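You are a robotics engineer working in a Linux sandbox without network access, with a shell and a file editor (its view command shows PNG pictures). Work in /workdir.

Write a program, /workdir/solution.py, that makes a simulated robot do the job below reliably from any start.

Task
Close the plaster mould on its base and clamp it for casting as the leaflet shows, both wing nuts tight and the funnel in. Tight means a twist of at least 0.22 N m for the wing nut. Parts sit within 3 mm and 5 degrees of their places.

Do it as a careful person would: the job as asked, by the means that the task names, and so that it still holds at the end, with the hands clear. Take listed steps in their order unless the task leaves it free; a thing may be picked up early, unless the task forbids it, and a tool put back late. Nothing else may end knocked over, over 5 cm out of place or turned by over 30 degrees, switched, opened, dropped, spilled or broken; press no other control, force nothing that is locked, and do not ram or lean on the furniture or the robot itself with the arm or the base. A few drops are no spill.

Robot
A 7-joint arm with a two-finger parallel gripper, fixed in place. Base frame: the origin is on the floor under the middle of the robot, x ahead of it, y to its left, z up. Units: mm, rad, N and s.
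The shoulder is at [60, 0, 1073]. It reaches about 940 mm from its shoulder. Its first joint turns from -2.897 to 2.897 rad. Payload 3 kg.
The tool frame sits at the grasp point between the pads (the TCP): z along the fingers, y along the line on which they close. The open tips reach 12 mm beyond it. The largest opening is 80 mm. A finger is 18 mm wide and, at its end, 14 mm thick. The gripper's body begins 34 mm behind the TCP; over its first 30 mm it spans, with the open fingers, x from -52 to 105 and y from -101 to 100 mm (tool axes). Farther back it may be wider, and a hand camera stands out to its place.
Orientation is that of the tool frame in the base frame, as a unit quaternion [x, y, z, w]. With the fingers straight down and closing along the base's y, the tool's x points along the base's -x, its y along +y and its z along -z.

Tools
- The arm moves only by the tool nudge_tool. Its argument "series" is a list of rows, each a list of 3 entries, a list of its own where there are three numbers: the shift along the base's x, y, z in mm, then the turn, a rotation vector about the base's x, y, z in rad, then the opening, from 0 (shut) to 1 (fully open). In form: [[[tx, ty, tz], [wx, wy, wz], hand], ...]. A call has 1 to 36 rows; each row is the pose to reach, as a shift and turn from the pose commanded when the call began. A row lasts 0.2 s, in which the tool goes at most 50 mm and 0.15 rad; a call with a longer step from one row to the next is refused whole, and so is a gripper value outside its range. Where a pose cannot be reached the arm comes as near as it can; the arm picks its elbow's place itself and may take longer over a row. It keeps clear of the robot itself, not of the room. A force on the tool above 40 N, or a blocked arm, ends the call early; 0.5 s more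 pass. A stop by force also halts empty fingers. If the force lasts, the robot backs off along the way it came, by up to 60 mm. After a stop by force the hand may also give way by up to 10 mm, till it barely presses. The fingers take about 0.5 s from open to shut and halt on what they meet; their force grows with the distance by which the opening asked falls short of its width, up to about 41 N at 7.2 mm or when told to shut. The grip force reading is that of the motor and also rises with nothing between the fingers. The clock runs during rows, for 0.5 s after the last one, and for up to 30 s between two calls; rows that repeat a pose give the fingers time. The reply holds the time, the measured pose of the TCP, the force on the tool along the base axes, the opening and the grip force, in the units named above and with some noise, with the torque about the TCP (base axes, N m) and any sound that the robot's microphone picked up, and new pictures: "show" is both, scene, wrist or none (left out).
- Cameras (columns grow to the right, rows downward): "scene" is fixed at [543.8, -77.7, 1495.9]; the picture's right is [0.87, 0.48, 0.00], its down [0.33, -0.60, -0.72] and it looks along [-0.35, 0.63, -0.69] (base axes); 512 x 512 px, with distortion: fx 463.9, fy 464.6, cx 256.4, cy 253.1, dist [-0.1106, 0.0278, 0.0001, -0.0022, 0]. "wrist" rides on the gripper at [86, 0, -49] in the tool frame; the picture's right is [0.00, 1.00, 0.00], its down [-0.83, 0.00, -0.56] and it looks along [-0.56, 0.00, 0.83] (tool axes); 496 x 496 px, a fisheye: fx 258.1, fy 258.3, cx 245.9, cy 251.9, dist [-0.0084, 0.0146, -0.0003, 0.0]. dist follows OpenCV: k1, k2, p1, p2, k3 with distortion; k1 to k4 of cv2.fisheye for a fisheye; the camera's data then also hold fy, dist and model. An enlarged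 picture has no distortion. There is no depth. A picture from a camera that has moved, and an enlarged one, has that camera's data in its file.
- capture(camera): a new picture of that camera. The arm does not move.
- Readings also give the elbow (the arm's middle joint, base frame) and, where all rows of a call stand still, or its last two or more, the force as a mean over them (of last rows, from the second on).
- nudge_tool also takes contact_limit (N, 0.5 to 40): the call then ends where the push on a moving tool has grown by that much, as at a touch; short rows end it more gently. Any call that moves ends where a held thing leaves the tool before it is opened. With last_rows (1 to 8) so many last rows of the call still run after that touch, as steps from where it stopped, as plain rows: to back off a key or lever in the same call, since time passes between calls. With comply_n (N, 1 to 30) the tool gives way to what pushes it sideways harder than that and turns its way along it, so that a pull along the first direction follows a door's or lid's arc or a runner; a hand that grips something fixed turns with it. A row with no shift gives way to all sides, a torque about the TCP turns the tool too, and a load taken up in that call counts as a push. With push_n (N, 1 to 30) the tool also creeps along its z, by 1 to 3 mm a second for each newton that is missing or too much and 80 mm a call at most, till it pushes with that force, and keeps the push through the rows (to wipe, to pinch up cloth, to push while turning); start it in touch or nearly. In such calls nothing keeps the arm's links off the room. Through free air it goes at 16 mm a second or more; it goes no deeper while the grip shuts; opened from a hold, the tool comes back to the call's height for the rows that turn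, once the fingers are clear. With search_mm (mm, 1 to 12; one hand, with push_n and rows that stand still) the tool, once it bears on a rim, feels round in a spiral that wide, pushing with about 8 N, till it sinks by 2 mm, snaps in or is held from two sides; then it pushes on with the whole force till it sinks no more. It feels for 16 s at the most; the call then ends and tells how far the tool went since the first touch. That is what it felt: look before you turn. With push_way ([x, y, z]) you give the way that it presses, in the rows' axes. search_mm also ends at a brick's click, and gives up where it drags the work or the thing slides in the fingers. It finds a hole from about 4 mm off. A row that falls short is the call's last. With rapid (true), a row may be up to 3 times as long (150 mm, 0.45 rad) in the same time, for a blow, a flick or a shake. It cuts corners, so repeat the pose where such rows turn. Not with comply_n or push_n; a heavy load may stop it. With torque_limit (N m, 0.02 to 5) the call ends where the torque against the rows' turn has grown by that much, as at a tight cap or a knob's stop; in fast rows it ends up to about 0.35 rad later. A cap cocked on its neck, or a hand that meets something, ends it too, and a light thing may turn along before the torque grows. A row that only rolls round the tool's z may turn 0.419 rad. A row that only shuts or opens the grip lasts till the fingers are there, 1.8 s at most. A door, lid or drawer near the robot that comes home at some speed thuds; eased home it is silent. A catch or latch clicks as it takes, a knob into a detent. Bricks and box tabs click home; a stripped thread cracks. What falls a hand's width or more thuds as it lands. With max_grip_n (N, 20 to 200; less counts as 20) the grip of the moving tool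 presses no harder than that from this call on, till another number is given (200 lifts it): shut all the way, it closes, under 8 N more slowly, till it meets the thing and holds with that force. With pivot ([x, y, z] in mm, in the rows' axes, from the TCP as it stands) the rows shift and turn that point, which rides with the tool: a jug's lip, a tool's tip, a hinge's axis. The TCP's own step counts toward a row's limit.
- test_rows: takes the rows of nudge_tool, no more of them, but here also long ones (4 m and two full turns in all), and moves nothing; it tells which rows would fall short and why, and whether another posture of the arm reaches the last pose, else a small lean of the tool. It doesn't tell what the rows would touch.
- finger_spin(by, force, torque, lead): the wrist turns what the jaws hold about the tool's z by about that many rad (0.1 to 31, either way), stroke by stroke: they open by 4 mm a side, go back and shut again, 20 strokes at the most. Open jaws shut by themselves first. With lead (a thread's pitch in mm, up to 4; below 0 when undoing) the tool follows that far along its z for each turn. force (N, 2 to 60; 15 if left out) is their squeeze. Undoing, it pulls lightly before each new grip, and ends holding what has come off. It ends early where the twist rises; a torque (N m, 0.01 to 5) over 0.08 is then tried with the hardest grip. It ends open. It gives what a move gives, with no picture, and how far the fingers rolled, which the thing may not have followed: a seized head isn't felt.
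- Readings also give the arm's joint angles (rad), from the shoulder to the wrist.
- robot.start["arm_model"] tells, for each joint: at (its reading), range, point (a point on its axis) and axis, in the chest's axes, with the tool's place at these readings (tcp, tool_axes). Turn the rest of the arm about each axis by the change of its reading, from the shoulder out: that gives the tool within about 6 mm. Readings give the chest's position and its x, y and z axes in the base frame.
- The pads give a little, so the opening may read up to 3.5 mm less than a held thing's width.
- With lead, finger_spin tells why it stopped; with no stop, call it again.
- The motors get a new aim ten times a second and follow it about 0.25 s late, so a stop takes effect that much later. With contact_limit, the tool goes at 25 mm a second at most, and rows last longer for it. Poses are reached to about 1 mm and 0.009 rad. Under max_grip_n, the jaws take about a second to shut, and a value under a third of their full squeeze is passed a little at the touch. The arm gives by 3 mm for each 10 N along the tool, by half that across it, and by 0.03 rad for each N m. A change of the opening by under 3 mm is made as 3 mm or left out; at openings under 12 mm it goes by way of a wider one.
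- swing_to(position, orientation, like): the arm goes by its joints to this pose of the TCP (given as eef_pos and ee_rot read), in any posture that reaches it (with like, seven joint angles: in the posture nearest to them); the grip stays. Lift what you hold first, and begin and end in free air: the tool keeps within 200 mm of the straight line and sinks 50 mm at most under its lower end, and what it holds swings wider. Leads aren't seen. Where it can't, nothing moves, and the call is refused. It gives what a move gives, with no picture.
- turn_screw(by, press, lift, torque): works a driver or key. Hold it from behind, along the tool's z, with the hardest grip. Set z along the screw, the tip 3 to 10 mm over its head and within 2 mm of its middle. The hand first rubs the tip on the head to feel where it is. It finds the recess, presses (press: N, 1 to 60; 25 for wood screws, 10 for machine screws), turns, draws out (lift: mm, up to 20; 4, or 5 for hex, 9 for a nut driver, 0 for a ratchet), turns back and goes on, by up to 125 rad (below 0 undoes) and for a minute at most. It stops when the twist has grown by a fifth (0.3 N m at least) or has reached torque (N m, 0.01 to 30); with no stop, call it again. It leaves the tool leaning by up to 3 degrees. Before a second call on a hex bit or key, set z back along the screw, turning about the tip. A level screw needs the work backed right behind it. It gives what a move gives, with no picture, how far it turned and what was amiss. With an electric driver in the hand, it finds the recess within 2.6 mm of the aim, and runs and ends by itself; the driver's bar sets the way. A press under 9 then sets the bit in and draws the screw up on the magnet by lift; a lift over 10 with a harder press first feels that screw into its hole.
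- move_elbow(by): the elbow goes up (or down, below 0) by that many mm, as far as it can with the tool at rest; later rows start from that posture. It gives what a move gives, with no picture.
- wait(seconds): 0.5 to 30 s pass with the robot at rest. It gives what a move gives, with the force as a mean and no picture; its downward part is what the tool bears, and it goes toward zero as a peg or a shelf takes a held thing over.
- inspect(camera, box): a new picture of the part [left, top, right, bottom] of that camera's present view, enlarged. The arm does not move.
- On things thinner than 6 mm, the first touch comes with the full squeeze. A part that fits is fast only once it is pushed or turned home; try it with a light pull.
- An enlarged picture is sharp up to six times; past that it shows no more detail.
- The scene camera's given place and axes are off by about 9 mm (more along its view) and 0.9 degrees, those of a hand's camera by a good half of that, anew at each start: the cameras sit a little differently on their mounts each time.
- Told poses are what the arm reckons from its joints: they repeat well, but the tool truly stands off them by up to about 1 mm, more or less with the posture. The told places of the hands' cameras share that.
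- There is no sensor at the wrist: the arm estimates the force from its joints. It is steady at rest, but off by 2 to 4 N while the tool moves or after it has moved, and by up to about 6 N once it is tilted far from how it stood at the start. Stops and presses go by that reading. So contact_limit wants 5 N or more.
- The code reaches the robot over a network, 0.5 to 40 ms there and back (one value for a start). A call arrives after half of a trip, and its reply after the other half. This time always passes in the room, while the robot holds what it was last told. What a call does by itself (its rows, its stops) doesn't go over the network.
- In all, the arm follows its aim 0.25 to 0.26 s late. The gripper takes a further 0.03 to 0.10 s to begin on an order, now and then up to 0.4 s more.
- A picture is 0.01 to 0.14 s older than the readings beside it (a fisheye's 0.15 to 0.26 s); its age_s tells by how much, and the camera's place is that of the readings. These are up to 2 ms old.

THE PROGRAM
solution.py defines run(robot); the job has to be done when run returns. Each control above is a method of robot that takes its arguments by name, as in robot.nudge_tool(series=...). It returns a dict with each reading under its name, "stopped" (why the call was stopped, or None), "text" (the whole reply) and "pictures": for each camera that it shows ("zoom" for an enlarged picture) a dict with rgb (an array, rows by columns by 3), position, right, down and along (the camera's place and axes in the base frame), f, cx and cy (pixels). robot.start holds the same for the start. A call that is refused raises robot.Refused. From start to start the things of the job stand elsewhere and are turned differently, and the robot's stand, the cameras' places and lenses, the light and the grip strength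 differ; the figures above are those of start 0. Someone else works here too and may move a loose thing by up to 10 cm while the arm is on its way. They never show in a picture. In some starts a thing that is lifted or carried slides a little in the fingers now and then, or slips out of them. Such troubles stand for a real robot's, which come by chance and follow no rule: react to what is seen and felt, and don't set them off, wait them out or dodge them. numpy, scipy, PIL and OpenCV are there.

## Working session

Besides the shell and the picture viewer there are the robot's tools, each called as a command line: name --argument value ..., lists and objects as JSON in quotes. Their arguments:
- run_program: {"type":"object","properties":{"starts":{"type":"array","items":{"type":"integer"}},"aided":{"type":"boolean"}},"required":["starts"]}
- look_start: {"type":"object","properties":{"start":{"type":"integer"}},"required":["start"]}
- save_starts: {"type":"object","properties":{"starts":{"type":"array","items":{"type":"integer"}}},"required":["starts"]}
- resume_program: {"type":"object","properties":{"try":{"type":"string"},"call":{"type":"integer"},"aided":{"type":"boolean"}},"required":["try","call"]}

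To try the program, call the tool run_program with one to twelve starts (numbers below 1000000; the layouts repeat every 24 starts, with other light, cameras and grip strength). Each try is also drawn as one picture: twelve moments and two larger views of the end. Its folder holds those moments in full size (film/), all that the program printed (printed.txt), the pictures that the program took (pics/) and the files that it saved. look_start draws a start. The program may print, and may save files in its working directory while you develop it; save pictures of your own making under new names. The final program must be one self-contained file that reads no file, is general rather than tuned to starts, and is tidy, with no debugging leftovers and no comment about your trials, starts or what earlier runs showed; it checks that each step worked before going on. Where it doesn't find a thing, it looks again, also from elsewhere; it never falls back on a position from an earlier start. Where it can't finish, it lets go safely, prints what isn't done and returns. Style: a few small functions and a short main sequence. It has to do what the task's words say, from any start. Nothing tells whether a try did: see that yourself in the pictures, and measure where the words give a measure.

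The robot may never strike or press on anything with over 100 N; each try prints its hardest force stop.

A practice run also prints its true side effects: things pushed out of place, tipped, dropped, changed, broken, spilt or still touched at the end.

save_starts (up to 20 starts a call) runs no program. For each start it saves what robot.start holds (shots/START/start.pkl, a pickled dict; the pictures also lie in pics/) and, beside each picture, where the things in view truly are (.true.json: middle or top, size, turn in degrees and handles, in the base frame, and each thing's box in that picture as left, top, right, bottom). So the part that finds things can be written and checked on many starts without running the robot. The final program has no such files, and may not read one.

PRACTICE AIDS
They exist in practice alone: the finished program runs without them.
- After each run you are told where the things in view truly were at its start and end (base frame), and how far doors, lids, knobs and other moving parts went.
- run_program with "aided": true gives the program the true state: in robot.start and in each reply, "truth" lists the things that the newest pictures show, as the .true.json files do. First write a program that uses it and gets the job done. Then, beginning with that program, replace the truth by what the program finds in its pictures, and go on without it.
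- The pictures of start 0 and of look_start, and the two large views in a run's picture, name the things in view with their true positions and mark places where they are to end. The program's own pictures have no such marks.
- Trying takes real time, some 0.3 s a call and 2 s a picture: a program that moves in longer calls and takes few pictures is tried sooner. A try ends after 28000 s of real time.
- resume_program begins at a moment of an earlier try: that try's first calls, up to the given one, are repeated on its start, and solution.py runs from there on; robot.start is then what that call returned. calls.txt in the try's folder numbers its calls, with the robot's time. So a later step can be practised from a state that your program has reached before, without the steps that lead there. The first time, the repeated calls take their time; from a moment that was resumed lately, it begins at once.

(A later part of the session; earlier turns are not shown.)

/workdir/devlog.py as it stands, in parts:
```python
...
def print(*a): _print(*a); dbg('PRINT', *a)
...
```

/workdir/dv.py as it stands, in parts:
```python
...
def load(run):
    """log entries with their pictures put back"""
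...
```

```bash
cd /workdir && cat src/e_cell.py src/f_steps.py src/z_main.py devlog.py shots.sh replay.py
```

```text
# ---------------------------------------------------------------- what is where

SURE = 0.45
CLOSE = 3, 3, 1, 0.003, 0.003, 0.06
ROUGH = 8, 8, 8, 0.01, 0.01, 0.08


class Thing:
    """A part that has been found. Its place is its pose on its carrier, or on the table if there is none."""

    def __init__(self, kind, where):
        self.kind, self.carrier, self.place = kind, None, where

    @property
    def pose(self):
        return self.carrier.pose @ self.place if self.carrier else self.place

    def put(self, where, carrier=None):
        self.carrier, self.place = carrier, inv(carrier.pose) @ where if carrier else where

    def corners(self):
        low, high = self.kind.shape.low, self.kind.shape.high
        return apply(self.pose, [np.where([i & 1, i & 2, i & 4], high, low) for i in range(8)])


class Cell:
    """The arm, its camera and the things round it."""

    def __init__(self, robot):
        self.robot, self.arm, self.lens = robot, Arm(robot), robot.start["pictures"]["wrist"]
        self.mount = self.told_mount = inv(self.arm.pose) @ told_pose(self.lens)
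        self.things, self.base, self.white = [], None, None

    def all(self, kind):
        return [thing for thing in self.things if thing.kind is kind]

    def bodies(self, *skipped):
        return [(thing.kind.shape, thing.pose) for thing in self.things if thing not in skipped]

    def look(self, points=None):
        """A picture from the hand; enlarged to the points, if they are given."""
        if points is None:
            picture = self.robot.capture(camera="wrist")["pictures"]["wrist"]
        else:
            pixels = np.clip(project(self.lens, apply(inv(self.arm.pose @ self.mount), points)), 60, 440)
            middle, size = (pixels.max(0) + pixels.min(0)) / 2, np.clip(np.ptp(pixels, axis=0).max() / 2 + 12, 42, 130)
            middle = np.clip(middle, size + 20, 476 - size)
            picture = self.robot.inspect(camera="wrist", box=[int(n) for n in (*middle - size, *middle + size)])
            picture = picture["pictures"]["zoom"]
        tool = told_pose(picture) @ inv(self.told_mount)
        tool[:3, 3] = self.arm.pose[:3, 3]
        self.arm.pose = tool
        self.white = colour_cast(picture) if self.base is None else self.white
        return View(picture, tool @ self.mount, self.white, tool, self.arm.width)

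    def seeing(self, views, *skipped):
        for view in views:
            view.blockers = view.hand + self.bodies(*skipped)
        return views

    def spot(self, views, kind, centre, reach, skipped=(), spread=LEVEL, least=SURE):
        """The pose of a part of this kind that stands near the centre, or None."""
        others = self.bodies(*skipped)
        guesses = (T for T in search(views, kind, centre, reach)
                   if all(np.mean(shape.depth(apply(inv(where) @ T, kind.shape.core)) > 1) < 0.04 for shape, where in others))
        fits = [refine(self.seeing(views, *skipped), kind, T, spread) for T in islice(guesses, 8)]
        found, score = max(fits, key=lambda f: f[1], default=(None, 0))
        return found if score > least else None

    def measure(self, views, thing, spread=CLOSE):
        """Corrects the pose of a thing that has hardly moved; tells whether the pictures bear it out."""
        found, score = refine(self.seeing(views, thing), thing.kind, levelled(thing.pose), spread, (7, 5, 3, 2, 1.2, 0.8))
        if score > SURE:
            thing.put(found, thing.carrier)
        return score > SURE

    def room(self, tool, opening, skipped=(), load=()):
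        """The least gap between the hand, with its load, and anything else."""
        hand = [(PALM, tool), (CAMERA, tool)] + [(shape, tool @ held) for shape, held in load]
        above_table = min(apply(T, shape.skin)[:, 2].min() for shape, T in hand) - TABLE
        hand.append((fingers(round(opening)), pose(z=5) @ tool))
        return min([above_table] + [gap(*part, *body) for part in hand for body in self.bodies(*skipped)])

    def travel(self, target):
        """Goes up, across and down to the target, as low as leaves room."""
        arm, held = self.arm, [thing for thing in self.things if thing.carrier is self.arm]
        load, opening = [(thing.kind.shape, thing.place) for thing in held], max(arm.width, arm.opening)
        for height in max(arm.aim[2, 3], target[2, 3]) + np.arange(0, 330, 25):
            start, end = (arm.within_reach(pose(z=height - T[2, 3]) @ T) for T in (arm.aim, target))
            if all(self.room(T, opening, held, load) > 12 for T in [start] + arm.path(start, end, 20)):
                break
        step = 30 if held else 45
        if not arm.follow(arm.path(arm.aim, start, step) + arm.path(start, end, step)
                          + arm.path(end, target, step) + [target]):
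            raise Trouble(f"the arm was stopped on its way: {arm.reply['stopped']}")


# ---------------------------------------------------------------- finding things

STOCK = (leaflet, 1), (bar, 1), (rest, 1), (half, 2), (yoke, 2), (collar, 1), (plug, 1), (funnel, 1), (nut, 2)
LOOKOUTS = [tool_at((x, y, z), towards * DEG) for x, y, z, towards in (
    (0, -30, 300, -90), (-250, -40, 280, -90), (250, -40, 280, -90), (-150, 70, 290, 180), (150, 70, 290, 0),
    (-200, 60, 240, -90), (200, 60, 240, -90), (0, 40, 260, 0), (-200, -90, 220, 0), (200, -90, 220, 180))]


def level_pose(point, towards):
    return pose(point[0], point[1], TABLE + SLAB, rz=towards)


def levelled(T):
    return pose(*T[:3, 3], rz=heading(T))


def find_base(cell):
    """Looks for the base in the scene picture and from above; its y axis is to point away from the robot."""
    arm, scene = cell.arm, cell.robot.start["pictures"]["scene"]

    def facing(T):
        return level_pose(T[:, 3], heading(T) + np.pi * (T[:2, 1] @ (T[:2, 3] - arm.shoulder[:2]) < 0))

    guess = cell.spot([View(scene, told_pose(scene), colour_cast(scene))], base, level_pose(arm.shoulder, 0), (900, 900), (), ROUGH, 0.2)
    around = [level_pose(arm.shoulder, turn * DEG) @ pose(y=560) for turn in (-45, -90, 0, -135)]
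    arm.rise(max(0, TABLE + 310 - arm.pose[2, 3]))
    for centre in around if guess is None else [facing(guess)] + around:
        cell.travel(centre @ LOOKOUTS[0])
        found = cell.spot([cell.look()], base, centre, (280, 250), (), ROUGH)
        if found is not None:
            cell.base = Thing(base, facing(found))
            cell.things.append(cell.base)
            return
    raise Trouble("the base was not found")


def calibrate(cell):
    """Finds how the camera sits on the hand, from the finger pads and from the base seen from four sides."""
    cell.arm.jaws(40)
    pad_view, pad_shape, views = cell.look(apply(cell.arm.pose, [[0, -34, 3], [0, 34, 3]])), pads(40), []
    pad_view.blockers = []
    cell.arm.opening = 20
    for towards, pitch in (-150, 10), (-90, -20), (0, 15), (80, 0):
        cell.travel(cell.base.pose @ tool_at((0, 0, 60), towards * DEG, pitch * DEG) @ pose(50, 0, -165))
        views.append(cell.look(cell.base.corners()))
    x, _ = fit([(pad_view, pad_shape, lambda x: inv(pose(*x) @ cell.mount))], [5] * 3, (12, 8, 5, 3, 2, 1))
    mount, slab = pose(*x) @ cell.mount, cell.base.pose
    spread = [2, 2, 2, 0.01, 0.01, 0.01, 6, 6, 2, 0.02, 0.01] + [0.4, 0.4, 0.4, 0.001, 0.001, 0.001] * len(views)
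    for reaches in (14, 10, 7, 5, 3, 2, 1.2), (2, 1.2, 0.8, 0.6):
        links = [(pad_view, pad_shape, lambda x: inv(mount @ pose(*x[:6])) @ pose(*mount[:3, 3] * x[10]))]
        for i, view in enumerate(views):
            view.camera = view.tool @ mount
            links.append((view, BASE, lambda x, tool=view.tool, i=11 + 6 * i: inv(
                tool @ pose(*x[i:i + 6]) @ mount @ pose(*x[:6])) @ slab @ pose(*x[6:9], rz=x[9])))
        x, support = fit(links, spread, reaches)
        mount, slab = mount @ pose(*x[:6]), slab @ pose(*x[6:9], rz=x[9])
    cell.mount = mount
    cell.base.put(slab)
    return support > SURE


def ground(cell, kind):
    """Where a part of this kind is set out: the centre and the reach of a search, and what it stands on."""
    table = levelled(cell.base.pose) @ pose(z=-SLAB)
    if kind in (nut, funnel):
        return cell.all(rest)[0].pose @ pose(z=30), (80, 16), cell.all(rest)
    return (table @ pose(y=320), (130, 100), []) if kind is leaflet else (table, (420, 260), [])


def survey(cell):
    """Looks from more and more places till every part is found."""
    views = []
    for lookout in LOOKOUTS:
        if cell.arm.strain(cell.base.pose @ lookout) < np.inf:
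            cell.travel(cell.base.pose @ lookout)
            views.append(cell.look())
        if len(views) < 3:
            continue
        for kind, count in STOCK:
            while len(cell.all(kind)) < count and (kind not in (nut, funnel) or cell.all(rest)):
                found = cell.spot(views, kind, *ground(cell, kind), least=0.35 if kind is leaflet else SURE)
                if found is None:
                    break
                cell.things.append(Thing(kind, found))
        missing = [kind.name for kind, count in STOCK if len(cell.all(kind)) < count]
        if not missing:
            return
    raise Trouble("not found: " + ", ".join(missing))


# ---------------------------------------------------------------- taking and setting

IN_HAND = 2.5, 0.4, 2.5, 0.004, 0.06, 0.004


def locate(cell, thing):
    """Looks for a loose thing where it was, and then round about; tells whether it was still there."""
    kind, before = thing.kind, thing.pose
    under = cell.all(rest) if kind in (nut, funnel) else []
    centre = pose(*before[:3, 3], rz=heading(before))
    view = cell.look(thing.corners())
    found = cell.spot([view], kind, centre, (15, 15), [thing, *under], CLOSE)
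    if found is None:
        found = cell.spot([cell.look()], kind, centre, (130, 130), [thing, *under])
    if found is None:
        raise Trouble(f"the {kind.name} is lost")
    thing.put(found)
    shift, turn = apart(found, before)
    return shift < 8 and turn < 10


def choose_grip(cell, thing, grips, goals, beside=()):
    """The grip and the goal that leave the hand most room, both where it takes the thing and where it lets go."""
    known, best = {}, (-np.inf, None, None)

    def merit(tool, opening, *skipped):
        key = (tool.round(2) + 0.0).tobytes(), opening
        if key not in known:
            known[key] = -cell.arm.strain(tool)
            if known[key] > -np.inf:
                room = min(cell.room(pose(z=z) @ tool, opening, skipped) for z in (0, 20, 45))
                known[key] += min(room, 10) if room > 2 else -np.inf
        return known[key]

    for grip in sorted(grips, key=lambda grip: grip.cost):
        if 20 - grip.cost <= best[0]:
            break
        here = merit(thing.pose @ grip.tool, grip.opening, thing) - grip.cost
        for goal in goals:
            if here + 10 > best[0]:
                total = here + merit(goal @ grip.tool, grip.width + 7, thing, *beside)
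                best = max(best, (total, grip, goal), key=lambda choice: choice[0])
    return best[1:]


def pick_up(cell, thing, grip):
    """Takes the thing; tells False, and leaves it, if it is no longer where it was."""
    arm = cell.arm
    arm.opening = grip.opening
    clear = thing.kind.shape.high[2] - grip.tool[2, 3] + 12
    cell.travel(arm.within_reach(pose(z=clear + 35) @ thing.pose @ grip.tool))
    if not locate(cell, thing):
        return False
    tool = thing.pose @ grip.tool
    arm.go(pose(z=clear + 5) @ tool)
    if not arm.go(tool, 4, contact_limit=8):
        raise Trouble(f"the fingers met something above the {thing.kind.name}")
    arm.jaws(0)
    if abs(arm.width - grip.width) > 3:
        arm.jaws(grip.opening)
        raise Trouble(f"the fingers missed the {thing.kind.name}")
    thing.carrier, thing.place = arm, inv(grip.tool)
    if not arm.rise(30, 8):
        raise Trouble(f"the {thing.kind.name} did not come up")
    return True


def measure_grasp(cell, views, thing):
    """Corrects where the thing sits in the fingers."""
    kind, tool, place = thing.kind, cell.arm.pose, thing.place
    cell.seeing(views, thing)
    x, support = fit([(v, kind.shape, lambda x: inv(cell.mount) @ pose(*x) @ place) for v in views], IN_HAND,
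                     (8, 5, 3, 2, 1.2, 0.8))
    if support < SURE:
        raise Trouble(f"the {kind.name} is not seen in the fingers")
    thing.place = pose(*x) @ place
    return x, support


def aim_at(cell, thing, place, offset):
    """Holds the thing near its place on the base and measures both; returns the tool's pose for that place."""
    cell.travel(cell.base.pose @ offset @ place @ inv(thing.place))
    target = apply(cell.base.pose @ place @ inv(thing.pose), thing.corners())
    views = [cell.look(), cell.look(np.vstack([thing.corners(), target]))]
    measure_grasp(cell, views, thing)
    if not cell.measure(views, cell.base):
        raise Trouble("the base is not where it was")
    return cell.base.pose @ place @ inv(thing.place)


def lower(arm, tool, press):
    """Presses the load down at this pose of the tool; tells whether it got there."""
    arm.go(pose(z=-2 - 0.3 * press) @ tool, 2.5, contact_limit=press)
    return arm.pose[2, 3] - tool[2, 3] < 1.5


def let_go(cell, thing, play, carrier=None):
    arm = cell.arm
    arm.move(arm.pose)
    thing.put(thing.pose, carrier)
    arm.jaws(arm.width + play)
    arm.rise(thing.kind.shape.high[2] - (arm.pose[2, 3] - thing.pose[2, 3]) + 45, 6)


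def in_place(cell, thing, place):
    """Looks whether the thing sits in its place on the base."""
    views = [cell.look(), cell.look(thing.corners())]
    if not (cell.measure(views, cell.base) and cell.measure(views, thing, (2, 2, 2, 0.03, 0.03, 0.05))):
        return False
    shift, turn = apart(thing.place, place)
    return shift < 2 and turn < 3


Step = namedtuple("Step", "name kind place hover aside")
STEPS = [Step("foot plug", plug, pose(), pose(z=22), 0),
         Step("rear half", half, pose(), pose(0, 12, 28), 8),
         Step("front half", half, pose(rz=np.pi), pose(0, -20, 28), -8),
         Step("first yoke", yoke, pose(-41, 0, 72), pose(z=48), 0),
         Step("second yoke", yoke, pose(41, 0, 72), pose(z=48), 0),
         Step("collar", collar, pose(z=100), pose(z=28), 0),
         Step("bar", bar, pose(z=SHOULDER_Z), pose(z=38), 0)]


def assemble(cell, step):
    arm, kind = cell.arm, step.kind
    alike = [0] if kind is half else ROUND if len(kind.turns) == 1 else [0, 180]
    beside = [t for t in cell.all(half) if t.carrier and kind is half]
    for _ in range(4):
        goals = [cell.base.pose @ step.place @ pose(rz=turn * DEG) for turn in alike]
        plans = [(thing, *choose_grip(cell, thing, kind.grips, goals, beside)) for thing in cell.all(kind) if not thing.carrier]
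        plans = [plan for plan in plans if plan[1]]
        if not plans:
            raise Trouble(f"no way to take the {kind.name}")
        thing, grip, goal = plans[0]
        place = inv(cell.base.pose) @ goal
        if pick_up(cell, thing, grip):
            break
    tool = aim_at(cell, thing, place, step.hover)
    if step.aside:
        aside = pose(*cell.base.pose[:3, 1] * step.aside)
        arm.go(pose(z=2) @ aside @ tool)
        arm.go(pose(z=1) @ tool, 1.5, contact_limit=6)
    else:
        arm.go(pose(z=step.hover[2, 3] - 6) @ tool)
    seated = lower(arm, tool, 12)
    print(step.name, seated, (inv(cell.base.pose) @ thing.pose)[:3, 3], arm.reply["ft_force"])
    let_go(cell, thing, 3.5 if beside else 8, cell.base)
    print("  ", in_place(cell, thing, place), thing.place[:3, 3], apart(thing.place, place)[1])


def run(robot):
    cell = Cell(robot)
    find_base(cell)
    calibrate(cell)
    survey(cell)
    for step in STEPS:
        assemble(cell, step)


# ---- development only
import time as _time
class Logged:
    def __init__(s, robot):
        s._r = robot; s.start = robot.start; s.Refused = robot.Refused; s.log = [('start', {}, robot.start)]; s.truth = {}
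    def __getattr__(s, name):
        f = getattr(s._r, name)
        def g(**k):
            r = f(**k); s.log.append((name, k, r))
            if r.get('stopped'): dbg('   stopped:', str(r['stopped'])[:110], 'F', r.get('ft_force'))
            return r
        return g
    def save(s):
        import pickle
        out = []
        for n, k, r in s.log:
            r = dict(r)
            r['pictures'] = {c: {**p, 'rgb': None} for c, p in (r.get('pictures') or {}).items()}
            out.append((n, k, r))
        pickle.dump(out, open('log.pkl', 'wb'))
_R = [None]; _lines = []; _shots = []
np.set_printoptions(precision=1, suppress=True, linewidth=160)
def dbg(*a):
    _lines.append(f'[{len(_R[0].log) - 1 + _R[1]}] ' + ' '.join(str(x) for x in a))
def rel(cell, T):
    D = inv(cell.base.pose) @ T if cell.base else T
    return f'{D[:3, 3]} yaw {heading(D) / DEG:.1f} tilt {np.degrees(np.arccos(min(1, abs(D[2, 2])))):.1f}'
def _draw(view, items):
    im = view.data['rgb'].copy()
    for shape, T in items:
        Tc = inv(view.camera) @ T
        for u, v in view.pixels(apply(Tc, view.visible_edges(shape, Tc)[:, :3])):
            cv2.circle(im, (int(round(u * 16)), int(round(v * 16))), 13, (255, 0, 255), -1, cv2.LINE_AA, 4)
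    return im
def shot(view, shape, T, label):
    im = _draw(view, [(shape, T)]); n = len(_R[0].log) - 1 + _R[1]
    cv2.putText(im, f'{n} {label}', (4, 18), 0, .6, (255, 0, 0), 2)
    cv2.imwrite(f'dbg_{n:03d}_{len(_shots):03d}.jpg', im[..., ::-1]); _shots.append(n)
_refine, _fits = refine, []
def refine(*a, **k):
    r = _refine(*a, **k); _fits.append(r); return r
_spot, _measure = Cell.spot, Cell.measure
def spot(s, views, kind, *a, **k):
    _fits.clear(); r = _spot(s, views, kind, *a, **k)
    F = sorted(_fits, key=lambda f: -f[1])
    rival = [f[1] for f in F if apart(f[0], F[0][0])[0] > 5 or 8 < apart(f[0], F[0][0])[1] < (172 if kind is not half else 190)]
    dbg('spot', kind.name, len(views), f'{F[0][1]:.2f}' if F else '-', f'next {rival[0]:.2f}' if rival else '', rel(s, F[0][0]) if F else '', 'NONE' if r is None else '')
    if F and len(views) < 3: shot(views[-1], kind.shape, F[0][0], f'{kind.name} {F[0][1]:.2f}')
    return r
def measure(s, views, thing, *a, **k):
    _fits.clear(); before = thing.pose; r = _measure(s, views, thing, *a, **k); T, sc = _fits[-1]
    D = inv(before) @ T
    dbg('measure', thing.kind.name, 'held' if thing.carrier is s.arm else '', f'{sc:.2f}', 'by', D[:3, 3], turn_of(D) / DEG, rel(s, T) if thing is not s.base and thing.carrier is not s.arm else '', '' if r else 'FAILED')
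    shot(views[-1], thing.kind.shape, T, f'{thing.kind.name} {sc:.2f}')
    return r
Cell.spot, Cell.measure = spot, measure
_mg, _cg = measure_grasp, choose_grip
def measure_grasp(cell, views, thing):
    try: r = _mg(cell, views, thing); dbg('grasp', thing.kind.name, r[0][:3], r[0][3:] / DEG, f'{r[1]:.2f} w', cell.arm.width); return r
    finally: shot(views[-1], thing.kind.shape, thing.pose, 'grasp')
def choose_grip(cell, thing, *a, **k):
    t0 = _time.process_time(); g, goal = _cg(cell, thing, *a, **k)
    if g is None: dbg('grip', thing.kind.name, 'none')
    else:
        A, B = thing.pose @ g.tool, goal @ g.tool
        dbg('grip', thing.kind.name, f'cost {g.cost:.1f}', rel(cell, A), '->', rel(cell, B), 'room %.0f %.0f' % (cell.room(A, g.opening, [thing]), cell.room(B, g.width + 7, [thing])), 'spare %.0f' % cell.arm.posture(A)[0], f'{_time.process_time() - t0:.1f}s')
    return g, goal
_print = print
def print(*a): _print(*a); dbg('PRINT', *a)
_run = run
def run(robot):
    import traceback, pickle
    robot = Logged(robot); _R[:] = [robot, globals().get('FROM', 0)]; t0 = _time.process_time()
    try: globals().get('trial', _run)(robot)
    except BaseException: _print(traceback.format_exc()[-300:]); dbg(traceback.format_exc())
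    robot.save(); dbg(f'cpu {_time.process_time() - t0:.0f}')
    open('dbg.txt', 'w').write('\n'.join(_lines) + '\n')
#!/bin/bash
# shots.sh RUN from to cols scale
cd /workdir; python3 mont.py v/a.png ${4:-4} ${5:-0.75} $(ls runs/$1/dbg_*.jpg | awk -F'dbg_' -v a=$2 -v b=$3 '{n=substr($2,1,3)+0; if(n>=a&&n<=b)print}')
"""replay.py RUN...: runs solution.py against the logged replies of a run (same call order), prints dbg."""
import sys, os, dv
class End(BaseException): pass
class Fake:
    class Refused(Exception): pass
    def __init__(s, L): s.L = L; s.start = L[0][2]; s.i = 0
    def __getattr__(s, name):
        def g(**k):
            s.i += 1
            if s.i >= len(s.L) or s.L[s.i][0] != name: raise End(f'log ends or differs at {s.i}: {name}')
            return s.L[s.i][2]
        return g
for run in sys.argv[1:]:
    os.chdir('/workdir'); L = dv.load(run); G = {}; exec(compile(open('solution.py').read(), 'solution.py', 'exec'), G)
    d = f'/tmp/rp/{run}'; os.system(f'rm -rf {d}; mkdir -p {d}'); os.chdir(d)
    print('==', run); G['run'](Fake(L)); print(open('dbg.txt').read())
    print([(t['centre'], t['yaw']) for n, k, r in L for t in r.get('truth') or [] if t['name'] in ('leaflet',)][:1])
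```

```bash
cd /workdir && cat runs/009_start11/dbg.txt; ls runs/009_start11 runs/009_start11/film; cat dv.py dims.py; cat runs/009_start11/calls.txt | tail -30
```

```text
[0] spot base 1 0.75 next 0.25 [361.8 515.1 758.2] yaw 134.9 tilt 0.9 
[3] spot base 1 0.66 next 0.24 [363.  526.2 770.6] yaw -45.3 tilt 0.6 
[19] spot leaflet 3 0.69 next 0.49 [-104.3  299.9  -16. ] yaw 4.3 tilt 0.0 
[19] spot bar 3 0.83 next 0.47 [   1.  -140.6  -16. ] yaw 170.6 tilt 0.0 
[19] spot rest 3 0.75 next 0.51 [-247.5  -21.   -16. ] yaw 2.5 tilt 0.0 
[19] spot mould half 3 0.72 next 0.71 [-198.9   93.7  -16. ] yaw -41.2 tilt 0.0 
[19] spot mould half 3 0.71 next 0.22 [269.4  58.1 -16. ] yaw -161.6 tilt 0.0 
[19] spot yoke 3 0.79 next 0.65 [ 211.5 -133.8  -16. ] yaw 121.4 tilt 0.0 
[19] spot yoke 3 0.65 next 0.43 [163.4  41.  -16. ] yaw 151.7 tilt 0.0 
[19] spot collar 3 0.70 next 0.37 [-261.9  -97.8  -16. ] yaw 0.0 tilt 0.0 
[19] spot plug 3 0.73 next 0.40 [-185.1 -152.6  -16. ] yaw 0.0 tilt 0.0 
[19] spot funnel 3 0.58 next 0.32 [-296.7  -23.3   14. ] yaw 2.5 tilt 0.0 
[19] spot wing nut 3 0.75 next 0.64 [-187.5  -18.2   14. ] yaw 92.4 tilt 0.0 
[19] spot wing nut 3 0.74 next 0.59 [-235.3  -20.5   14. ] yaw 92.0 tilt 0.0 
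[19] grip plug cost 0.0 [-185.1 -152.6   -1.5] yaw 0.0 tilt 0.0 -> [ 0.   0.  14.5] yaw 30.0 tilt 0.0 room 12 7 spare 232 1.1s
[21] spot plug 1 0.83 next 0.23 [-185.1 -151.7  -16.8] yaw 0.0 tilt 0.0 
[28] grasp plug [-0.5 -0.1 -0.9] [0.  0.3 0. ] 0.77 w 46.5
[28] measure base  0.82 by [-0.1 -0.1  0.2] [0.  0.1 0.1]  
[30]    stopped: stopped in row 10: the force on the tool changed by as much as was asked; the commanded pose now lies on the r F [-0.9, 0.1, 1.8]
[30] PRINT foot plug False [0.2 0.6 1.5] [-0.9, 0.1, 1.8]
[35] measure base  0.81 by [ 0.2  0.6 -0. ] [-0.1 -0.  -0.2]  
[35] measure plug  0.85 by [-0.8 -0.5  0. ] [-0. -0. -0.] [-0.2 -0.1  1.5] yaw 29.9 tilt 0.1 
[35] PRINT    True [-0.2 -0.1  1.5] 0.194901669981461
[35] grip mould half cost 0.0 [-182.8  111.7   82.6] yaw -41.1 tilt 0.1 -> [-0. 25. 99.] yaw 0.0 tilt 0.0 room 30 7 spare 19 0.0s
[35] grip mould half cost 0.0 [277.   34.   83.2] yaw -161.6 tilt 0.1 -> [-0. 25. 99.] yaw 0.0 tilt 0.0 room 30 7 spare 168 0.0s
[37] spot mould half 1 0.85 next 0.31 [-199.9   94.3  -17.3] yaw -41.3 tilt 0.1 
[44] grasp mould half [ 0.3  0.4 -0.4] [ 0.2 -0.1  0.1] 0.92 w 33.3
[44] measure base  0.78 by [ 0.2 -0.5  0.4] [ 0.1 -0.1  0.1]  
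[47] PRINT rear half True [-0.1  0.4  0.8] [-0.5, 1.0, 7.6]
[52] measure base  0.79 by [ 0.1  0.  -0.5] [-0.2  0.1 -0.1]  
[52] measure mould half  0.91 by [-0.5  0.1  0.7] [ 0.1 -0.  -0.1] [-0.5  0.4  1.5] yaw 0.2 tilt 0.0 
[52] PRINT    True [-0.5  0.4  1.5] 0.19334970302344534
[52] grip mould half cost 0.0 [276.7  34.3  83.1] yaw 18.4 tilt 0.1 -> [ -0. -25.  99.] yaw -0.0 tilt 0.0 room 30 -1 spare 168 0.0s
[54] spot mould half 1 0.84 next 0.32 [268.4  59.3 -16.3] yaw -161.6 tilt 0.1 
[61] grasp mould half [ 0.2 -0.5 -0.6] [-0.2  0.1 -0.1] 0.86 w 33.3
[61] measure base  0.84 by [-0.   0.1  0.3] [ 0.  -0.1  0.1]  
[64]    stopped: stopped in row 4: the force on the tool changed by as much as was asked; the commanded pose now lies on the ro F [-2.1, -0.1, -2.0]
[64] PRINT front half True [-0.2  0.5  1.5] [-2.1, -0.1, -2.0]
[69] measure base  0.80 by [-0.1  0.3 -0.2] [-0.   0.  -0.1]  
[69] measure mould half  0.84 by [-0.1  0.6  0.5] [ 0.  -0.1  0. ] [-0.2  0.   1.9] yaw -179.9 tilt 0.1 
[69] PRINT    True [-0.2  0.   1.9] 0.1838631508065089
[69] grip yoke cost 0.0 [ 183.1 -151.4   30.6] yaw 31.5 tilt 0.1 -> [-41.  33. 119.] yaw -90.0 tilt 0.0 room 30 5 spare 357 0.5s
[69] grip yoke cost 0.5 [178.8  69.7  30.9] yaw -118.2 tilt 0.1 -> [-41.  33. 119.] yaw -90.0 tilt 0.0 room 30 5 spare 138 0.6s
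[71] spot yoke 1 0.95 next 0.80 [ 211.3 -133.5  -17.2] yaw 121.2 tilt 0.1 
[76]    stopped: stopped in row 5: the held thing left the tool; the commanded pose is now the measured one F [-1.4, 1.4, 0.4]
[76] Traceback (most recent call last):
  File "solution.py", line 941, in run
    try: globals().get('trial', _run)(robot)
         ~~~~~~~~~~~~~~~~~~~~~~~~~~~~^^^^^^^
  File "solution.py", line 865, in run
    assemble(cell, step)
    ~~~~~~~~^^^^^^^^^^^^
  File "solution.py", line 846, in assemble
    tool = aim_at(cell, thing, place, step.hover)
  File "solution.py", line 790, in aim_at
    cell.travel(cell.base.pose @ offset @ place @ inv(thing.place))
    ~~~~~~~~~~~^^^^^^^^^^^^^^^^^^^^^^^^^^^^^^^^^^^^^^^^^^^^^^^^^^^^
  File "solution.py", line 616, in travel
    raise Trouble(f"the arm was stopped on its way: {arm.reply['stopped']}")
<run_path>.Trouble: the arm was stopped on its way: stopped in row 5: the held thing left the tool; the commanded pose is now the measured one

[76] cpu 27
runs/009_start11:
calls.txt
dbg.txt
dbg_000_000.jpg
dbg_003_001.jpg
dbg_021_002.jpg
dbg_028_003.jpg
dbg_028_004.jpg
dbg_035_005.jpg
dbg_035_006.jpg
dbg_037_007.jpg
dbg_044_008.jpg
dbg_044_009.jpg
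dbg_052_010.jpg
dbg_052_011.jpg
dbg_054_012.jpg
dbg_061_013.jpg
dbg_061_014.jpg
dbg_069_015.jpg
dbg_069_016.jpg
dbg_071_017.jpg
film
film.png
log.pkl
pics
printed.txt
solution.py

runs/009_start11/film:
00_0s.png
01_13s.png
02_22s.png
03_38s.png
04_63s.png
05_76s.png
06_83s.png
07_95s.png
08_106s.png
09_120s.png
10_128s.png
11_141s.png
import pickle, sys, numpy as np, cv2
from PIL import Image
np.set_printoptions(precision=2,suppress=True,linewidth=160)
def draw(view, items, scale=1):
    im=view.data['rgb'].copy()
    if scale!=1: im=cv2.resize(im,None,fx=scale,fy=scale,interpolation=cv2.INTER_CUBIC)
    for shape,T in items:
        Tc=np.linalg.inv(view.camera)@T
        e=view.visible_edges(shape,Tc)
        for u,v in (view.pixels(e[:,:3]@Tc[:3,:3].T+Tc[:3,3])+.5)*scale-.5:
            cv2.circle(im,(int(round(u*16)),int(round(v*16))),14,(255,0,255),-1,cv2.LINE_AA,4)
    return im
def sheet(ims,cols,path,scale=1):
    h=max(i.shape[0] for i in ims);w=max(i.shape[1] for i in ims)
    M=np.zeros((h*((len(ims)+cols-1)//cols),w*cols,3),np.uint8)
    for k,i in enumerate(ims): M[k//cols*h:k//cols*h+i.shape[0],k%cols*w:k%cols*w+i.shape[1]]=i
    if scale!=1: M=cv2.resize(M,None,fx=scale,fy=scale,interpolation=cv2.INTER_AREA)
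    Image.fromarray(M).save(path)
import glob
def load(run):
    """log entries with their pictures put back"""
    L=pickle.load(open(f'runs/{run}/log.pkl','rb'))
    files=sorted(glob.glob(f'runs/{run}/pics/*.png'),key=lambda f:(int(f.split('/')[-1].split('_')[0]),f))
    i=0; last=None
    for n,k,r in L:
        if 'eef_pos' in r: last=r
        r['last']=last
        for c in sorted(r['pictures']):
            assert c in files[i],(c,files[i])
            r['pictures'][c]['rgb']=np.array(Image.open(files[i]).convert('RGB')); r['pictures'][c]['file']=files[i]; i+=1
    return L
exec(open('src/a_geom.py').read()+open('src/c_view.py').read())
from dv import *
from scipy.spatial import cKDTree
def told(pic):
    T=np.eye(4); T[:3,:3]=Rotation.from_matrix(np.c_[pic['right'],pic['down'],pic['along']]).as_matrix(); T[:3,3]=pic['position']; return T
def fitdims(make, dims, links, spread, reaches=(4,3,2,1.5,1,.7,.5,.5), verbose=True):
    """dims: {name:(value,sd)}"""
    names=list(dims); d0=np.array([dims[n][0] for n in names],float); sd=np.array([dims[n][1] for n in names],float)
    spread=np.array(spread,float); x=np.zeros(len(spread)); d=d0.copy()
    for reach in reaches:
        sh=make(**dict(zip(names,d))); per=[]
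        for i in range(len(d)):
            e=d.copy(); e[i]+=.02; per.append(make(**dict(zip(names,e))))
        Js,rs,ws=[],[],[]; sup=[]
        for view,where in links:
            T=where(x); E=view.visible_edges(sh,T)
            if len(E)<5: continue
            at,n,sc,cl=view.match(E,T,reach)
            f=lambda T,P:((view.pixels(apply(T,P))-at)*n).sum(1)*sc
            r=f(T,E[:,:3]); cols=[(f(where(x+1e-3*s),E[:,:3])-r)/1e-3 for s in np.diag(spread)]
            for p,s in zip(per,sd):
                Q=p.edges(inv(T)[:3,3]); i=cKDTree(Q).query(E)[1]; D=Q[i,:3]-E[:,:3]; D-=E[:,3:]*(D*E[:,3:]).sum(1,keepdims=True)
                D[norm(D,axis=1)>.06]=0
                cols.append((f(T,E[:,:3]+D)-r)/.02*s)
            Js.append(np.array(cols).T); rs.append(r); ws.append(np.c_[cl,sc])
        J=np.vstack(Js); r=np.concatenate(rs); cl,sc=np.vstack(ws).T
        cur=np.r_[x/spread,(d-d0)/sd]; step=np.zeros(len(cur))
        for width in (1,.6,.4,.3,.25):
            m=r+J@step; w=cl/(1+(m/(width*reach+.3*sc))**2)**2/(.3*reach+.3+sc)**2
            H=J.T*w@J+np.eye(len(cur)); step-=np.linalg.solve(H,J.T*w@m+cur+step)
        x=x+step[:len(x)]*spread; d=d+step[len(x):]*sd
    C=np.sqrt(np.diag(inv(H)))
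    m=r+J@step
    if verbose: print('  ',' '.join(f'{n}={v:.2f}±{c*s:.2f}' for n,v,c,s in zip(names,d,C[len(x):],sd)),'| med miss %.3f sup %.2f'%(np.median(abs(m[cl>.5])),np.mean(cl*np.exp(-(m/(.4+.7*sc))**2))))
    return x,make(**dict(zip(names,d)))
47 98.4 s nudge_tool
48 99.3 s nudge_tool
49 100.6 s nudge_tool
50 103.2 s nudge_tool
51 103.2 s capture
52 103.3 s inspect
53 106.3 s nudge_tool
54 106.3 s inspect
55 108.6 s nudge_tool
56 110.5 s nudge_tool
57 111.9 s nudge_tool
58 113.4 s nudge_tool
59 118.5 s nudge_tool
60 118.5 s capture
61 118.5 s inspect
62 120.4 s nudge_tool
63 122.3 s nudge_tool
64 123.6 s nudge_tool
65 124.6 s nudge_tool
66 125.7 s nudge_tool
67 128.3 s nudge_tool
68 128.3 s capture
69 128.3 s inspect
70 132.3 s nudge_tool
71 132.3 s inspect
72 134.3 s nudge_tool
73 136.1 s nudge_tool
74 137.4 s nudge_tool
75 139.0 s nudge_tool
76 140.5 s nudge_tool
```

View /workdir/start0/pics/000_scene.png

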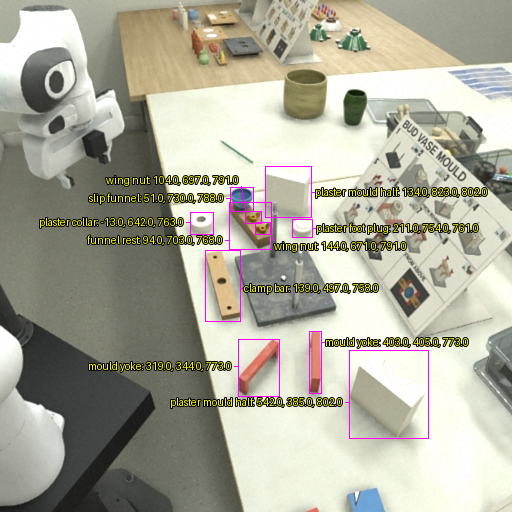

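```bash
cd /workdir && python3 - <<'E'
import json,glob
for s in (0,11):
    f=glob.glob(f'shots/{s}/**/*scene*.true.json',recursive=True)[0]
    for t in json.load(open(f)) if isinstance(json.load(open(f)),list) else json.load(open(f)).get('things'):
        print(s,t)
E
python3 - <<'E'
import pickle
L=pickle.load(open('/workdir/runs/009_start11/log.pkl','rb'))
for i in (69,71):
  for t in L[i][2].get('truth') or []: print(i,t)
for i in range(70,77):
  r=L[i][2]; print(i,L[i][0],r.get('eef_pos'),r.get('gripper_width'),r.get('gripper_force'),r.get('ft_force'),r.get('moment'))
print(L[76][2]['text'])
print(L[76][1])
E
```

```text
0 {'name': 'plaster foot plug', 'centre': [211.0, 754.0, 761.0], 'size': [48.0, 48.0, 21.0], 'yaw': 126.0, 'tilt': 0, 'foot_top_z': [750.0, 771.0], 'box': [292, 219, 312, 237]}
0 {'name': 'plaster mould half', 'centre': [134.0, 823.0, 802.0], 'size': [104.0, 47.0, 105.0], 'yaw': -173.0, 'tilt': 0, 'foot_top_z': [750.0, 855.0], 'box': [265, 166, 311, 217]}
0 {'name': 'plaster mould half', 'centre': [542.0, 385.0, 802.0], 'size': [104.0, 47.0, 105.0], 'yaw': 162.0, 'tilt': 0, 'foot_top_z': [750.0, 855.0], 'box': [349, 350, 428, 438]}
0 {'name': 'mould yoke', 'centre': [319.0, 344.0, 773.0], 'size': [16.0, 103.0, 47.0], 'yaw': -7.0, 'tilt': 0, 'foot_top_z': [750.0, 797.0], 'box': [238, 339, 279, 396]}
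0 {'name': 'mould yoke', 'centre': [403.0, 405.0, 773.0], 'size': [16.0, 103.0, 47.0], 'yaw': 25.0, 'tilt': 0, 'foot_top_z': [750.0, 797.0], 'box': [309, 331, 321, 393]}
0 {'name': 'plaster collar', 'centre': [-13.0, 642.0, 763.0], 'size': [56.0, 56.0, 26.0], 'yaw': 72.0, 'tilt': 0, 'foot_top_z': [750.0, 776.0], 'box': [190, 212, 213, 234]}
0 {'name': 'clamp bar', 'centre': [139.0, 497.0, 758.0], 'size': [190.0, 38.0, 16.0], 'yaw': -46.0, 'tilt': 0, 'foot_top_z': [750.0, 766.0], 'box': [205, 250, 240, 321]}
0 {'name': 'slip funnel', 'centre': [51.0, 730.0, 788.0], 'size': [56.0, 56.0, 64.0], 'yaw': 148.0, 'tilt': 0, 'foot_top_z': [756.0, 820.0], 'box': [230, 187, 253, 211]}
0 {'name': 'wing nut', 'centre': [104.0, 697.0, 791.0], 'size': [40.0, 18.0, 23.0], 'yaw': 58.0, 'tilt': 0, 'foot_top_z': [780.0, 803.0], 'box': [245, 211, 261, 223]}
0 {'name': 'wing nut', 'centre': [144.0, 671.0, 791.0], 'size': [40.0, 18.0, 23.0], 'yaw': 58.0, 'tilt': 0, 'foot_top_z': [780.0, 803.0], 'box': [255, 222, 270, 234]}
0 {'name': 'funnel rest', 'centre': [94.0, 703.0, 768.0], 'size': [160.0, 44.0, 37.0], 'yaw': -32.0, 'tilt': 0, 'foot_top_z': [750.0, 787.0], 'box': [229, 202, 271, 249]}
11 {'name': 'plaster foot plug', 'centre': [122.0, 555.0, 761.0], 'size': [48.0, 48.0, 21.0], 'yaw': 153.0, 'tilt': 0, 'foot_top_z': [750.0, 771.0], 'box': [152, 264, 175, 287]}
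11 {'name': 'plaster mould half', 'centre': [305.0, 740.0, 802.0], 'size': [104.0, 47.0, 105.0], 'yaw': -86.0, 'tilt': 0, 'foot_top_z': [750.0, 855.0], 'box': [241, 172, 262, 236]}
11 {'name': 'plaster mould half', 'centre': [584.0, 365.0, 802.0], 'size': [104.0, 47.0, 105.0], 'yaw': 153.0, 'tilt': 0, 'foot_top_z': [750.0, 855.0], 'box': [359, 312, 433, 382]}
11 {'name': 'mould yoke', 'centre': [415.0, 287.0, 773.0], 'size': [16.0, 103.0, 47.0], 'yaw': -104.0, 'tilt': 0, 'foot_top_z': [750.0, 797.0], 'box': [274, 375, 334, 409]}
11 {'name': 'mould yoke', 'centre': [506.0, 444.0, 773.0], 'size': [16.0, 103.0, 47.0], 'yaw': -73.0, 'tilt': 0, 'foot_top_z': [750.0, 797.0], 'box': [319, 303, 373, 334]}
11 {'name': 'plaster collar', 'centre': [107.0, 647.0, 763.0], 'size': [56.0, 56.0, 26.0], 'yaw': 51.0, 'tilt': 0, 'foot_top_z': [750.0, 776.0], 'box': [149, 231, 175, 255]}
11 {'name': 'clamp bar', 'centre': [262.0, 431.0, 758.0], 'size': [190.0, 38.0, 16.0], 'yaw': -55.0, 'tilt': 0, 'foot_top_z': [750.0, 766.0], 'box': [192, 288, 258, 369]}
11 {'name': 'slip funnel', 'centre': [134.0, 726.0, 788.0], 'size': [56.0, 56.0, 64.0], 'yaw': 138.0, 'tilt': 0, 'foot_top_z': [756.0, 820.0], 'box': [164, 193, 189, 218]}
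11 {'name': 'wing nut', 'centre': [180.0, 684.0, 791.0], 'size': [40.0, 18.0, 23.0], 'yaw': 48.0, 'tilt': 0, 'foot_top_z': [780.0, 803.0], 'box': [188, 216, 202, 230]}
11 {'name': 'wing nut', 'centre': [216.0, 651.0, 791.0], 'size': [40.0, 18.0, 23.0], 'yaw': 48.0, 'tilt': 0, 'foot_top_z': [780.0, 803.0], 'box': [202, 226, 217, 240]}
11 {'name': 'funnel rest', 'centre': [171.0, 692.0, 768.0], 'size': [160.0, 44.0, 37.0], 'yaw': -42.0, 'tilt': 0, 'foot_top_z': [750.0, 787.0], 'box': [163, 210, 223, 256]}
11 {'name': 'casting base', 'centre': [361.0, 530.0, 835.0], 'size': [200.0, 170.0, 170.0], 'yaw': -45.0, 'tilt': 0, 'foot_top_z': [750.0, 920.0], 'box': [212, 212, 335, 342]}
69 {'name': 'plaster foot plug', 'centre': [360.0, 531.0, 779.0], 'size': [48.0, 48.0, 21.0], 'yaw': -177.0, 'tilt': 0, 'foot_top_z': [768.0, 789.0]}
69 {'name': 'plaster mould half', 'centre': [373.0, 544.0, 820.0], 'size': [104.0, 47.0, 105.0], 'yaw': -45.0, 'tilt': 0, 'foot_top_z': [768.0, 873.0]}
69 {'name': 'plaster mould half', 'centre': [347.0, 517.0, 820.0], 'size': [104.0, 47.0, 105.0], 'yaw': 135.0, 'tilt': 0, 'foot_top_z': [768.0, 873.0]}
69 {'name': 'mould yoke', 'centre': [415.0, 287.0, 773.0], 'size': [16.0, 103.0, 47.0], 'yaw': -104.0, 'tilt': 0, 'foot_top_z': [750.0, 797.0]}
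69 {'name': 'mould yoke', 'centre': [506.0, 444.0, 773.0], 'size': [16.0, 103.0, 47.0], 'yaw': -73.0, 'tilt': 0, 'foot_top_z': [750.0, 797.0]}
69 {'name': 'plaster collar', 'centre': [107.0, 647.0, 763.0], 'size': [56.0, 56.0, 26.0], 'yaw': 51.0, 'tilt': 0, 'foot_top_z': [750.0, 776.0]}
69 {'name': 'clamp bar', 'centre': [262.0, 431.0, 758.0], 'size': [190.0, 38.0, 16.0], 'yaw': -55.0, 'tilt': 0, 'foot_top_z': [750.0, 766.0]}
69 {'name': 'slip funnel', 'centre': [134.0, 726.0, 788.0], 'size': [56.0, 56.0, 64.0], 'yaw': 138.0, 'tilt': 0, 'foot_top_z': [756.0, 820.0]}
69 {'name': 'wing nut', 'centre': [180.0, 684.0, 791.0], 'size': [40.0, 18.0, 23.0], 'yaw': 48.0, 'tilt': 0, 'foot_top_z': [780.0, 803.0]}
69 {'name': 'wing nut', 'centre': [216.0, 651.0, 791.0], 'size': [40.0, 18.0, 23.0], 'yaw': 48.0, 'tilt': 0, 'foot_top_z': [780.0, 803.0]}
69 {'name': 'casting base', 'centre': [361.0, 530.0, 835.0], 'size': [200.0, 170.0, 170.0], 'yaw': -45.0, 'tilt': 0, 'foot_top_z': [750.0, 920.0]}
69 {'name': 'funnel rest', 'centre': [171.0, 692.0, 768.0], 'size': [160.0, 44.0, 37.0], 'yaw': -42.0, 'tilt': 0, 'foot_top_z': [750.0, 787.0]}
69 {'name': 'leaflet', 'centre': [500.0, 819.0, 883.0], 'size': [420.0, 193.0, 265.0], 'yaw': -41.0, 'tilt': 0, 'foot_top_z': [750.0, 1015.0]}
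71 {'name': 'plaster foot plug', 'centre': [360.0, 531.0, 779.0], 'size': [48.0, 48.0, 21.0], 'yaw': -177.0, 'tilt': 0, 'foot_top_z': [768.0, 789.0]}
71 {'name': 'plaster mould half', 'centre': [373.0, 544.0, 820.0], 'size': [104.0, 47.0, 105.0], 'yaw': -45.0, 'tilt': 0, 'foot_top_z': [768.0, 873.0]}
71 {'name': 'plaster mould half', 'centre': [347.0, 517.0, 820.0], 'size': [104.0, 47.0, 105.0], 'yaw': 135.0, 'tilt': 0, 'foot_top_z': [768.0, 873.0]}
71 {'name': 'mould yoke', 'centre': [415.0, 287.0, 773.0], 'size': [16.0, 103.0, 47.0], 'yaw': -104.0, 'tilt': 0, 'foot_top_z': [750.0, 797.0]}
71 {'name': 'mould yoke', 'centre': [506.0, 444.0, 773.0], 'size': [16.0, 103.0, 47.0], 'yaw': -73.0, 'tilt': 0, 'foot_top_z': [750.0, 797.0]}
71 {'name': 'plaster collar', 'centre': [107.0, 647.0, 763.0], 'size': [56.0, 56.0, 26.0], 'yaw': 51.0, 'tilt': 0, 'foot_top_z': [750.0, 776.0]}
71 {'name': 'clamp bar', 'centre': [262.0, 431.0, 758.0], 'size': [190.0, 38.0, 16.0], 'yaw': -55.0, 'tilt': 0, 'foot_top_z': [750.0, 766.0]}
71 {'name': 'slip funnel', 'centre': [134.0, 726.0, 788.0], 'size': [56.0, 56.0, 64.0], 'yaw': 138.0, 'tilt': 0, 'foot_top_z': [756.0, 820.0]}
71 {'name': 'wing nut', 'centre': [180.0, 684.0, 791.0], 'size': [40.0, 18.0, 23.0], 'yaw': 48.0, 'tilt': 0, 'foot_top_z': [780.0, 803.0]}
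71 {'name': 'wing nut', 'centre': [216.0, 651.0, 791.0], 'size': [40.0, 18.0, 23.0], 'yaw': 48.0, 'tilt': 0, 'foot_top_z': [780.0, 803.0]}
71 {'name': 'casting base', 'centre': [361.0, 530.0, 835.0], 'size': [200.0, 170.0, 170.0], 'yaw': -45.0, 'tilt': 0, 'foot_top_z': [750.0, 920.0]}
71 {'name': 'red picture tile', 'centre': [622.0, 106.0, 757.0], 'size': [48.0, 48.0, 15.0], 'yaw': 140.0, 'tilt': 0, 'foot_top_z': [750.0, 765.0]}
71 {'name': 'blue picture tile', 'centre': [686.0, 177.0, 757.0], 'size': [48.0, 48.0, 15.0], 'yaw': -140.0, 'tilt': 0, 'foot_top_z': [750.0, 765.0]}
70 nudge_tool [383.4, 293.8, 843.7] 28.1 0.0 [0.3, 0.0, -0.2] [-0.06, -0.04, -0.11]
71 inspect None None None None None
72 nudge_tool [382.6, 294.9, 813.3] 28.1 0.0 [-0.4, 1.5, 0.7] [-0.17, 0.01, -0.2]
73 nudge_tool [384.0, 294.5, 795.5] 28.1 0.0 [0.6, 0.3, 0.8] [-0.07, 0.13, -0.24]
74 nudge_tool [384.0, 294.5, 795.5] 15.2 42.8 [1.0, 0.2, 0.6] [-0.05, 0.15, -0.26]
75 nudge_tool [383.5, 294.7, 825.7] 15.2 43.2 [-0.4, 0.8, -1.4] [-0.12, 0.01, -0.25]
76 nudge_tool [382.4, 308.6, 933.0] 0.0 31.4 [-1.4, 1.4, 0.4] [-0.24, -0.15, -0.03]
time: 140.5
eef_pos: [382.4, 308.6, 933.0]
ee_rot: [0.985, -0.174, -0.002, -0.001]
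ft_force: [-1.4, 1.4, 0.4]
moment: [-0.24, -0.15, -0.03]
gripper_width: 0.0
gripper_force: 31.4
joint angles: [0.756, -0.073, 0.007, 2.56, 0.007, 0.654, -2.037]
elbow: [102.0, 41.0, 1393.9]
joints allow a turn about the tool's z of: [4.014, -1.571]
chest position: [-0.0, -0.0, 1072.8]
chest axes: [[1.0, 0.0, 0.0], [0.0, 1.0, 0.0], [0.0, 0.0, 1.0]]
stopped in row 5: the held thing left the tool; the commanded pose is now the measured one
{'series': [[[0.0, 0.0, 26.794789260452944], [-1.5074455682851065e-16, 1.734720320056314e-17, -1.2243741873278096e-16], 0.0], [[0.0, 0.0, 53.589578520906], [-1.5073778058465713e-16, 1.734720320056314e-17, -1.224374350711596e-16], 0.0], [[0.0, 0.0, 80.38436778135895], [-1.5073778058465713e-16, 1.734720320056314e-17, -1.224374350711596e-16], 0.0], [[0.0, 0.0, 107.17915704181189], [-1.5077843820557434e-16, 1.734720320056314e-17, -1.4978693077000676e-16], 0.0], [[-1.6630608167262153, 16.959531130054813, 107.17915704181189], [-2.329053672944166e-05, -0.0002193561099600458, -0.12439131325966596], 0.0], [[-3.3261216334523738, 33.91906226010957, 107.17915704181189], [-7.390230618661946e-05, -0.0004358113379797265, -0.2487826234890065], 0.0], [[-4.989182450178589, 50.87859339016438, 107.17915704181189], [-0.0001517605162717039, -0.0006476507600116205, -0.3731739276262752], 0.0], [[-6.652243266904804, 67.83812452021914, 107.17915704181189], [-0.00025678959831342555, -0.0008531416468888544, -0.4975652225461486], 0.0], [[-8.315304083630963, 84.79765565027395, 107.17915704181189], [-0.0003889128035846697, -0.0010505242139694925, -0.6219565050260715], 0.0], [[-9.978364900357178, 101.75718678032871, 107.17915704181189], [-0.0005480517811122769, -0.0012380019424213006, -0.7463477717102877], 0.0], [[-11.641425717083393, 118.71671791038347, 107.17915704181189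], [-0.0007341261297290393, -0.0014137313105033703, -0.8707390190706429], 0.0], [[-13.304486533809552, 135.67624904043828, 107.17915704181189], [-0.0009470529165633736, -0.001575810755971046, -0.9951302433631327], 0.0], [[-14.967547350535767, 152.6357801704931, 107.17915704181189], [-0.0011867461531601083, -0.0017222686677797615, -1.1195214405789786], 0.0], [[-16.630608167261926, 169.59531130054785, 107.17915704181189], [-0.0014531162191272983, -0.0018510501755186033, -1.2439126063888175], 0.0], [[-18.29366898398814, 186.55484243060266, 107.17915704181189], [-0.001746069221546278, -0.0019600024670322577, -1.3683037360782653], 0.0], [[-19.956729800714356, 203.51437356065748, 107.17915704181189], [-0.0020655062762826694, -0.0020468583165967847, -1.492694824472767], 0.0], [[-21.619790617440515, 220.47390469071223, 107.17915704181189], [-0.0024113226946860145, -0.002109217445308899, -1.617085865849122], 0.0], [[-23.28285143416673, 237.433435820767, 107.17915704181189], [-0.002783407055821793, -0.0021445252587527818, -1.7414768538304626], 0.0], [[-24.945912250892945, 254.39296695082186, 107.17915704181189], [-0.003181640140153609, -0.002150048410201501, -1.8658677812606386], 0.0], [[-26.608973067619104, 271.3524980808766, 107.17915704181189], [-0.0036058936952343096, -0.0021228465148657527, -1.9902586400528377], 0.0], [[-28.27203388434532, 288.31202921093137, 107.17915704181189], [-0.004056028997141152, -0.0020597391843993665, -2.114649421005928], 0.0], [[-28.27203388434532, 288.31202921093137, 107.17915704181189], [-0.004056028997140756, -0.0020597391843995756, -2.114649421005928], 0.0], [[-28.27203388434532, 288.31202921093137, 107.17915704181189], [-0.004056028997141083, -0.0020597391843995357, -2.114649421005928], 0.0]]}
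```

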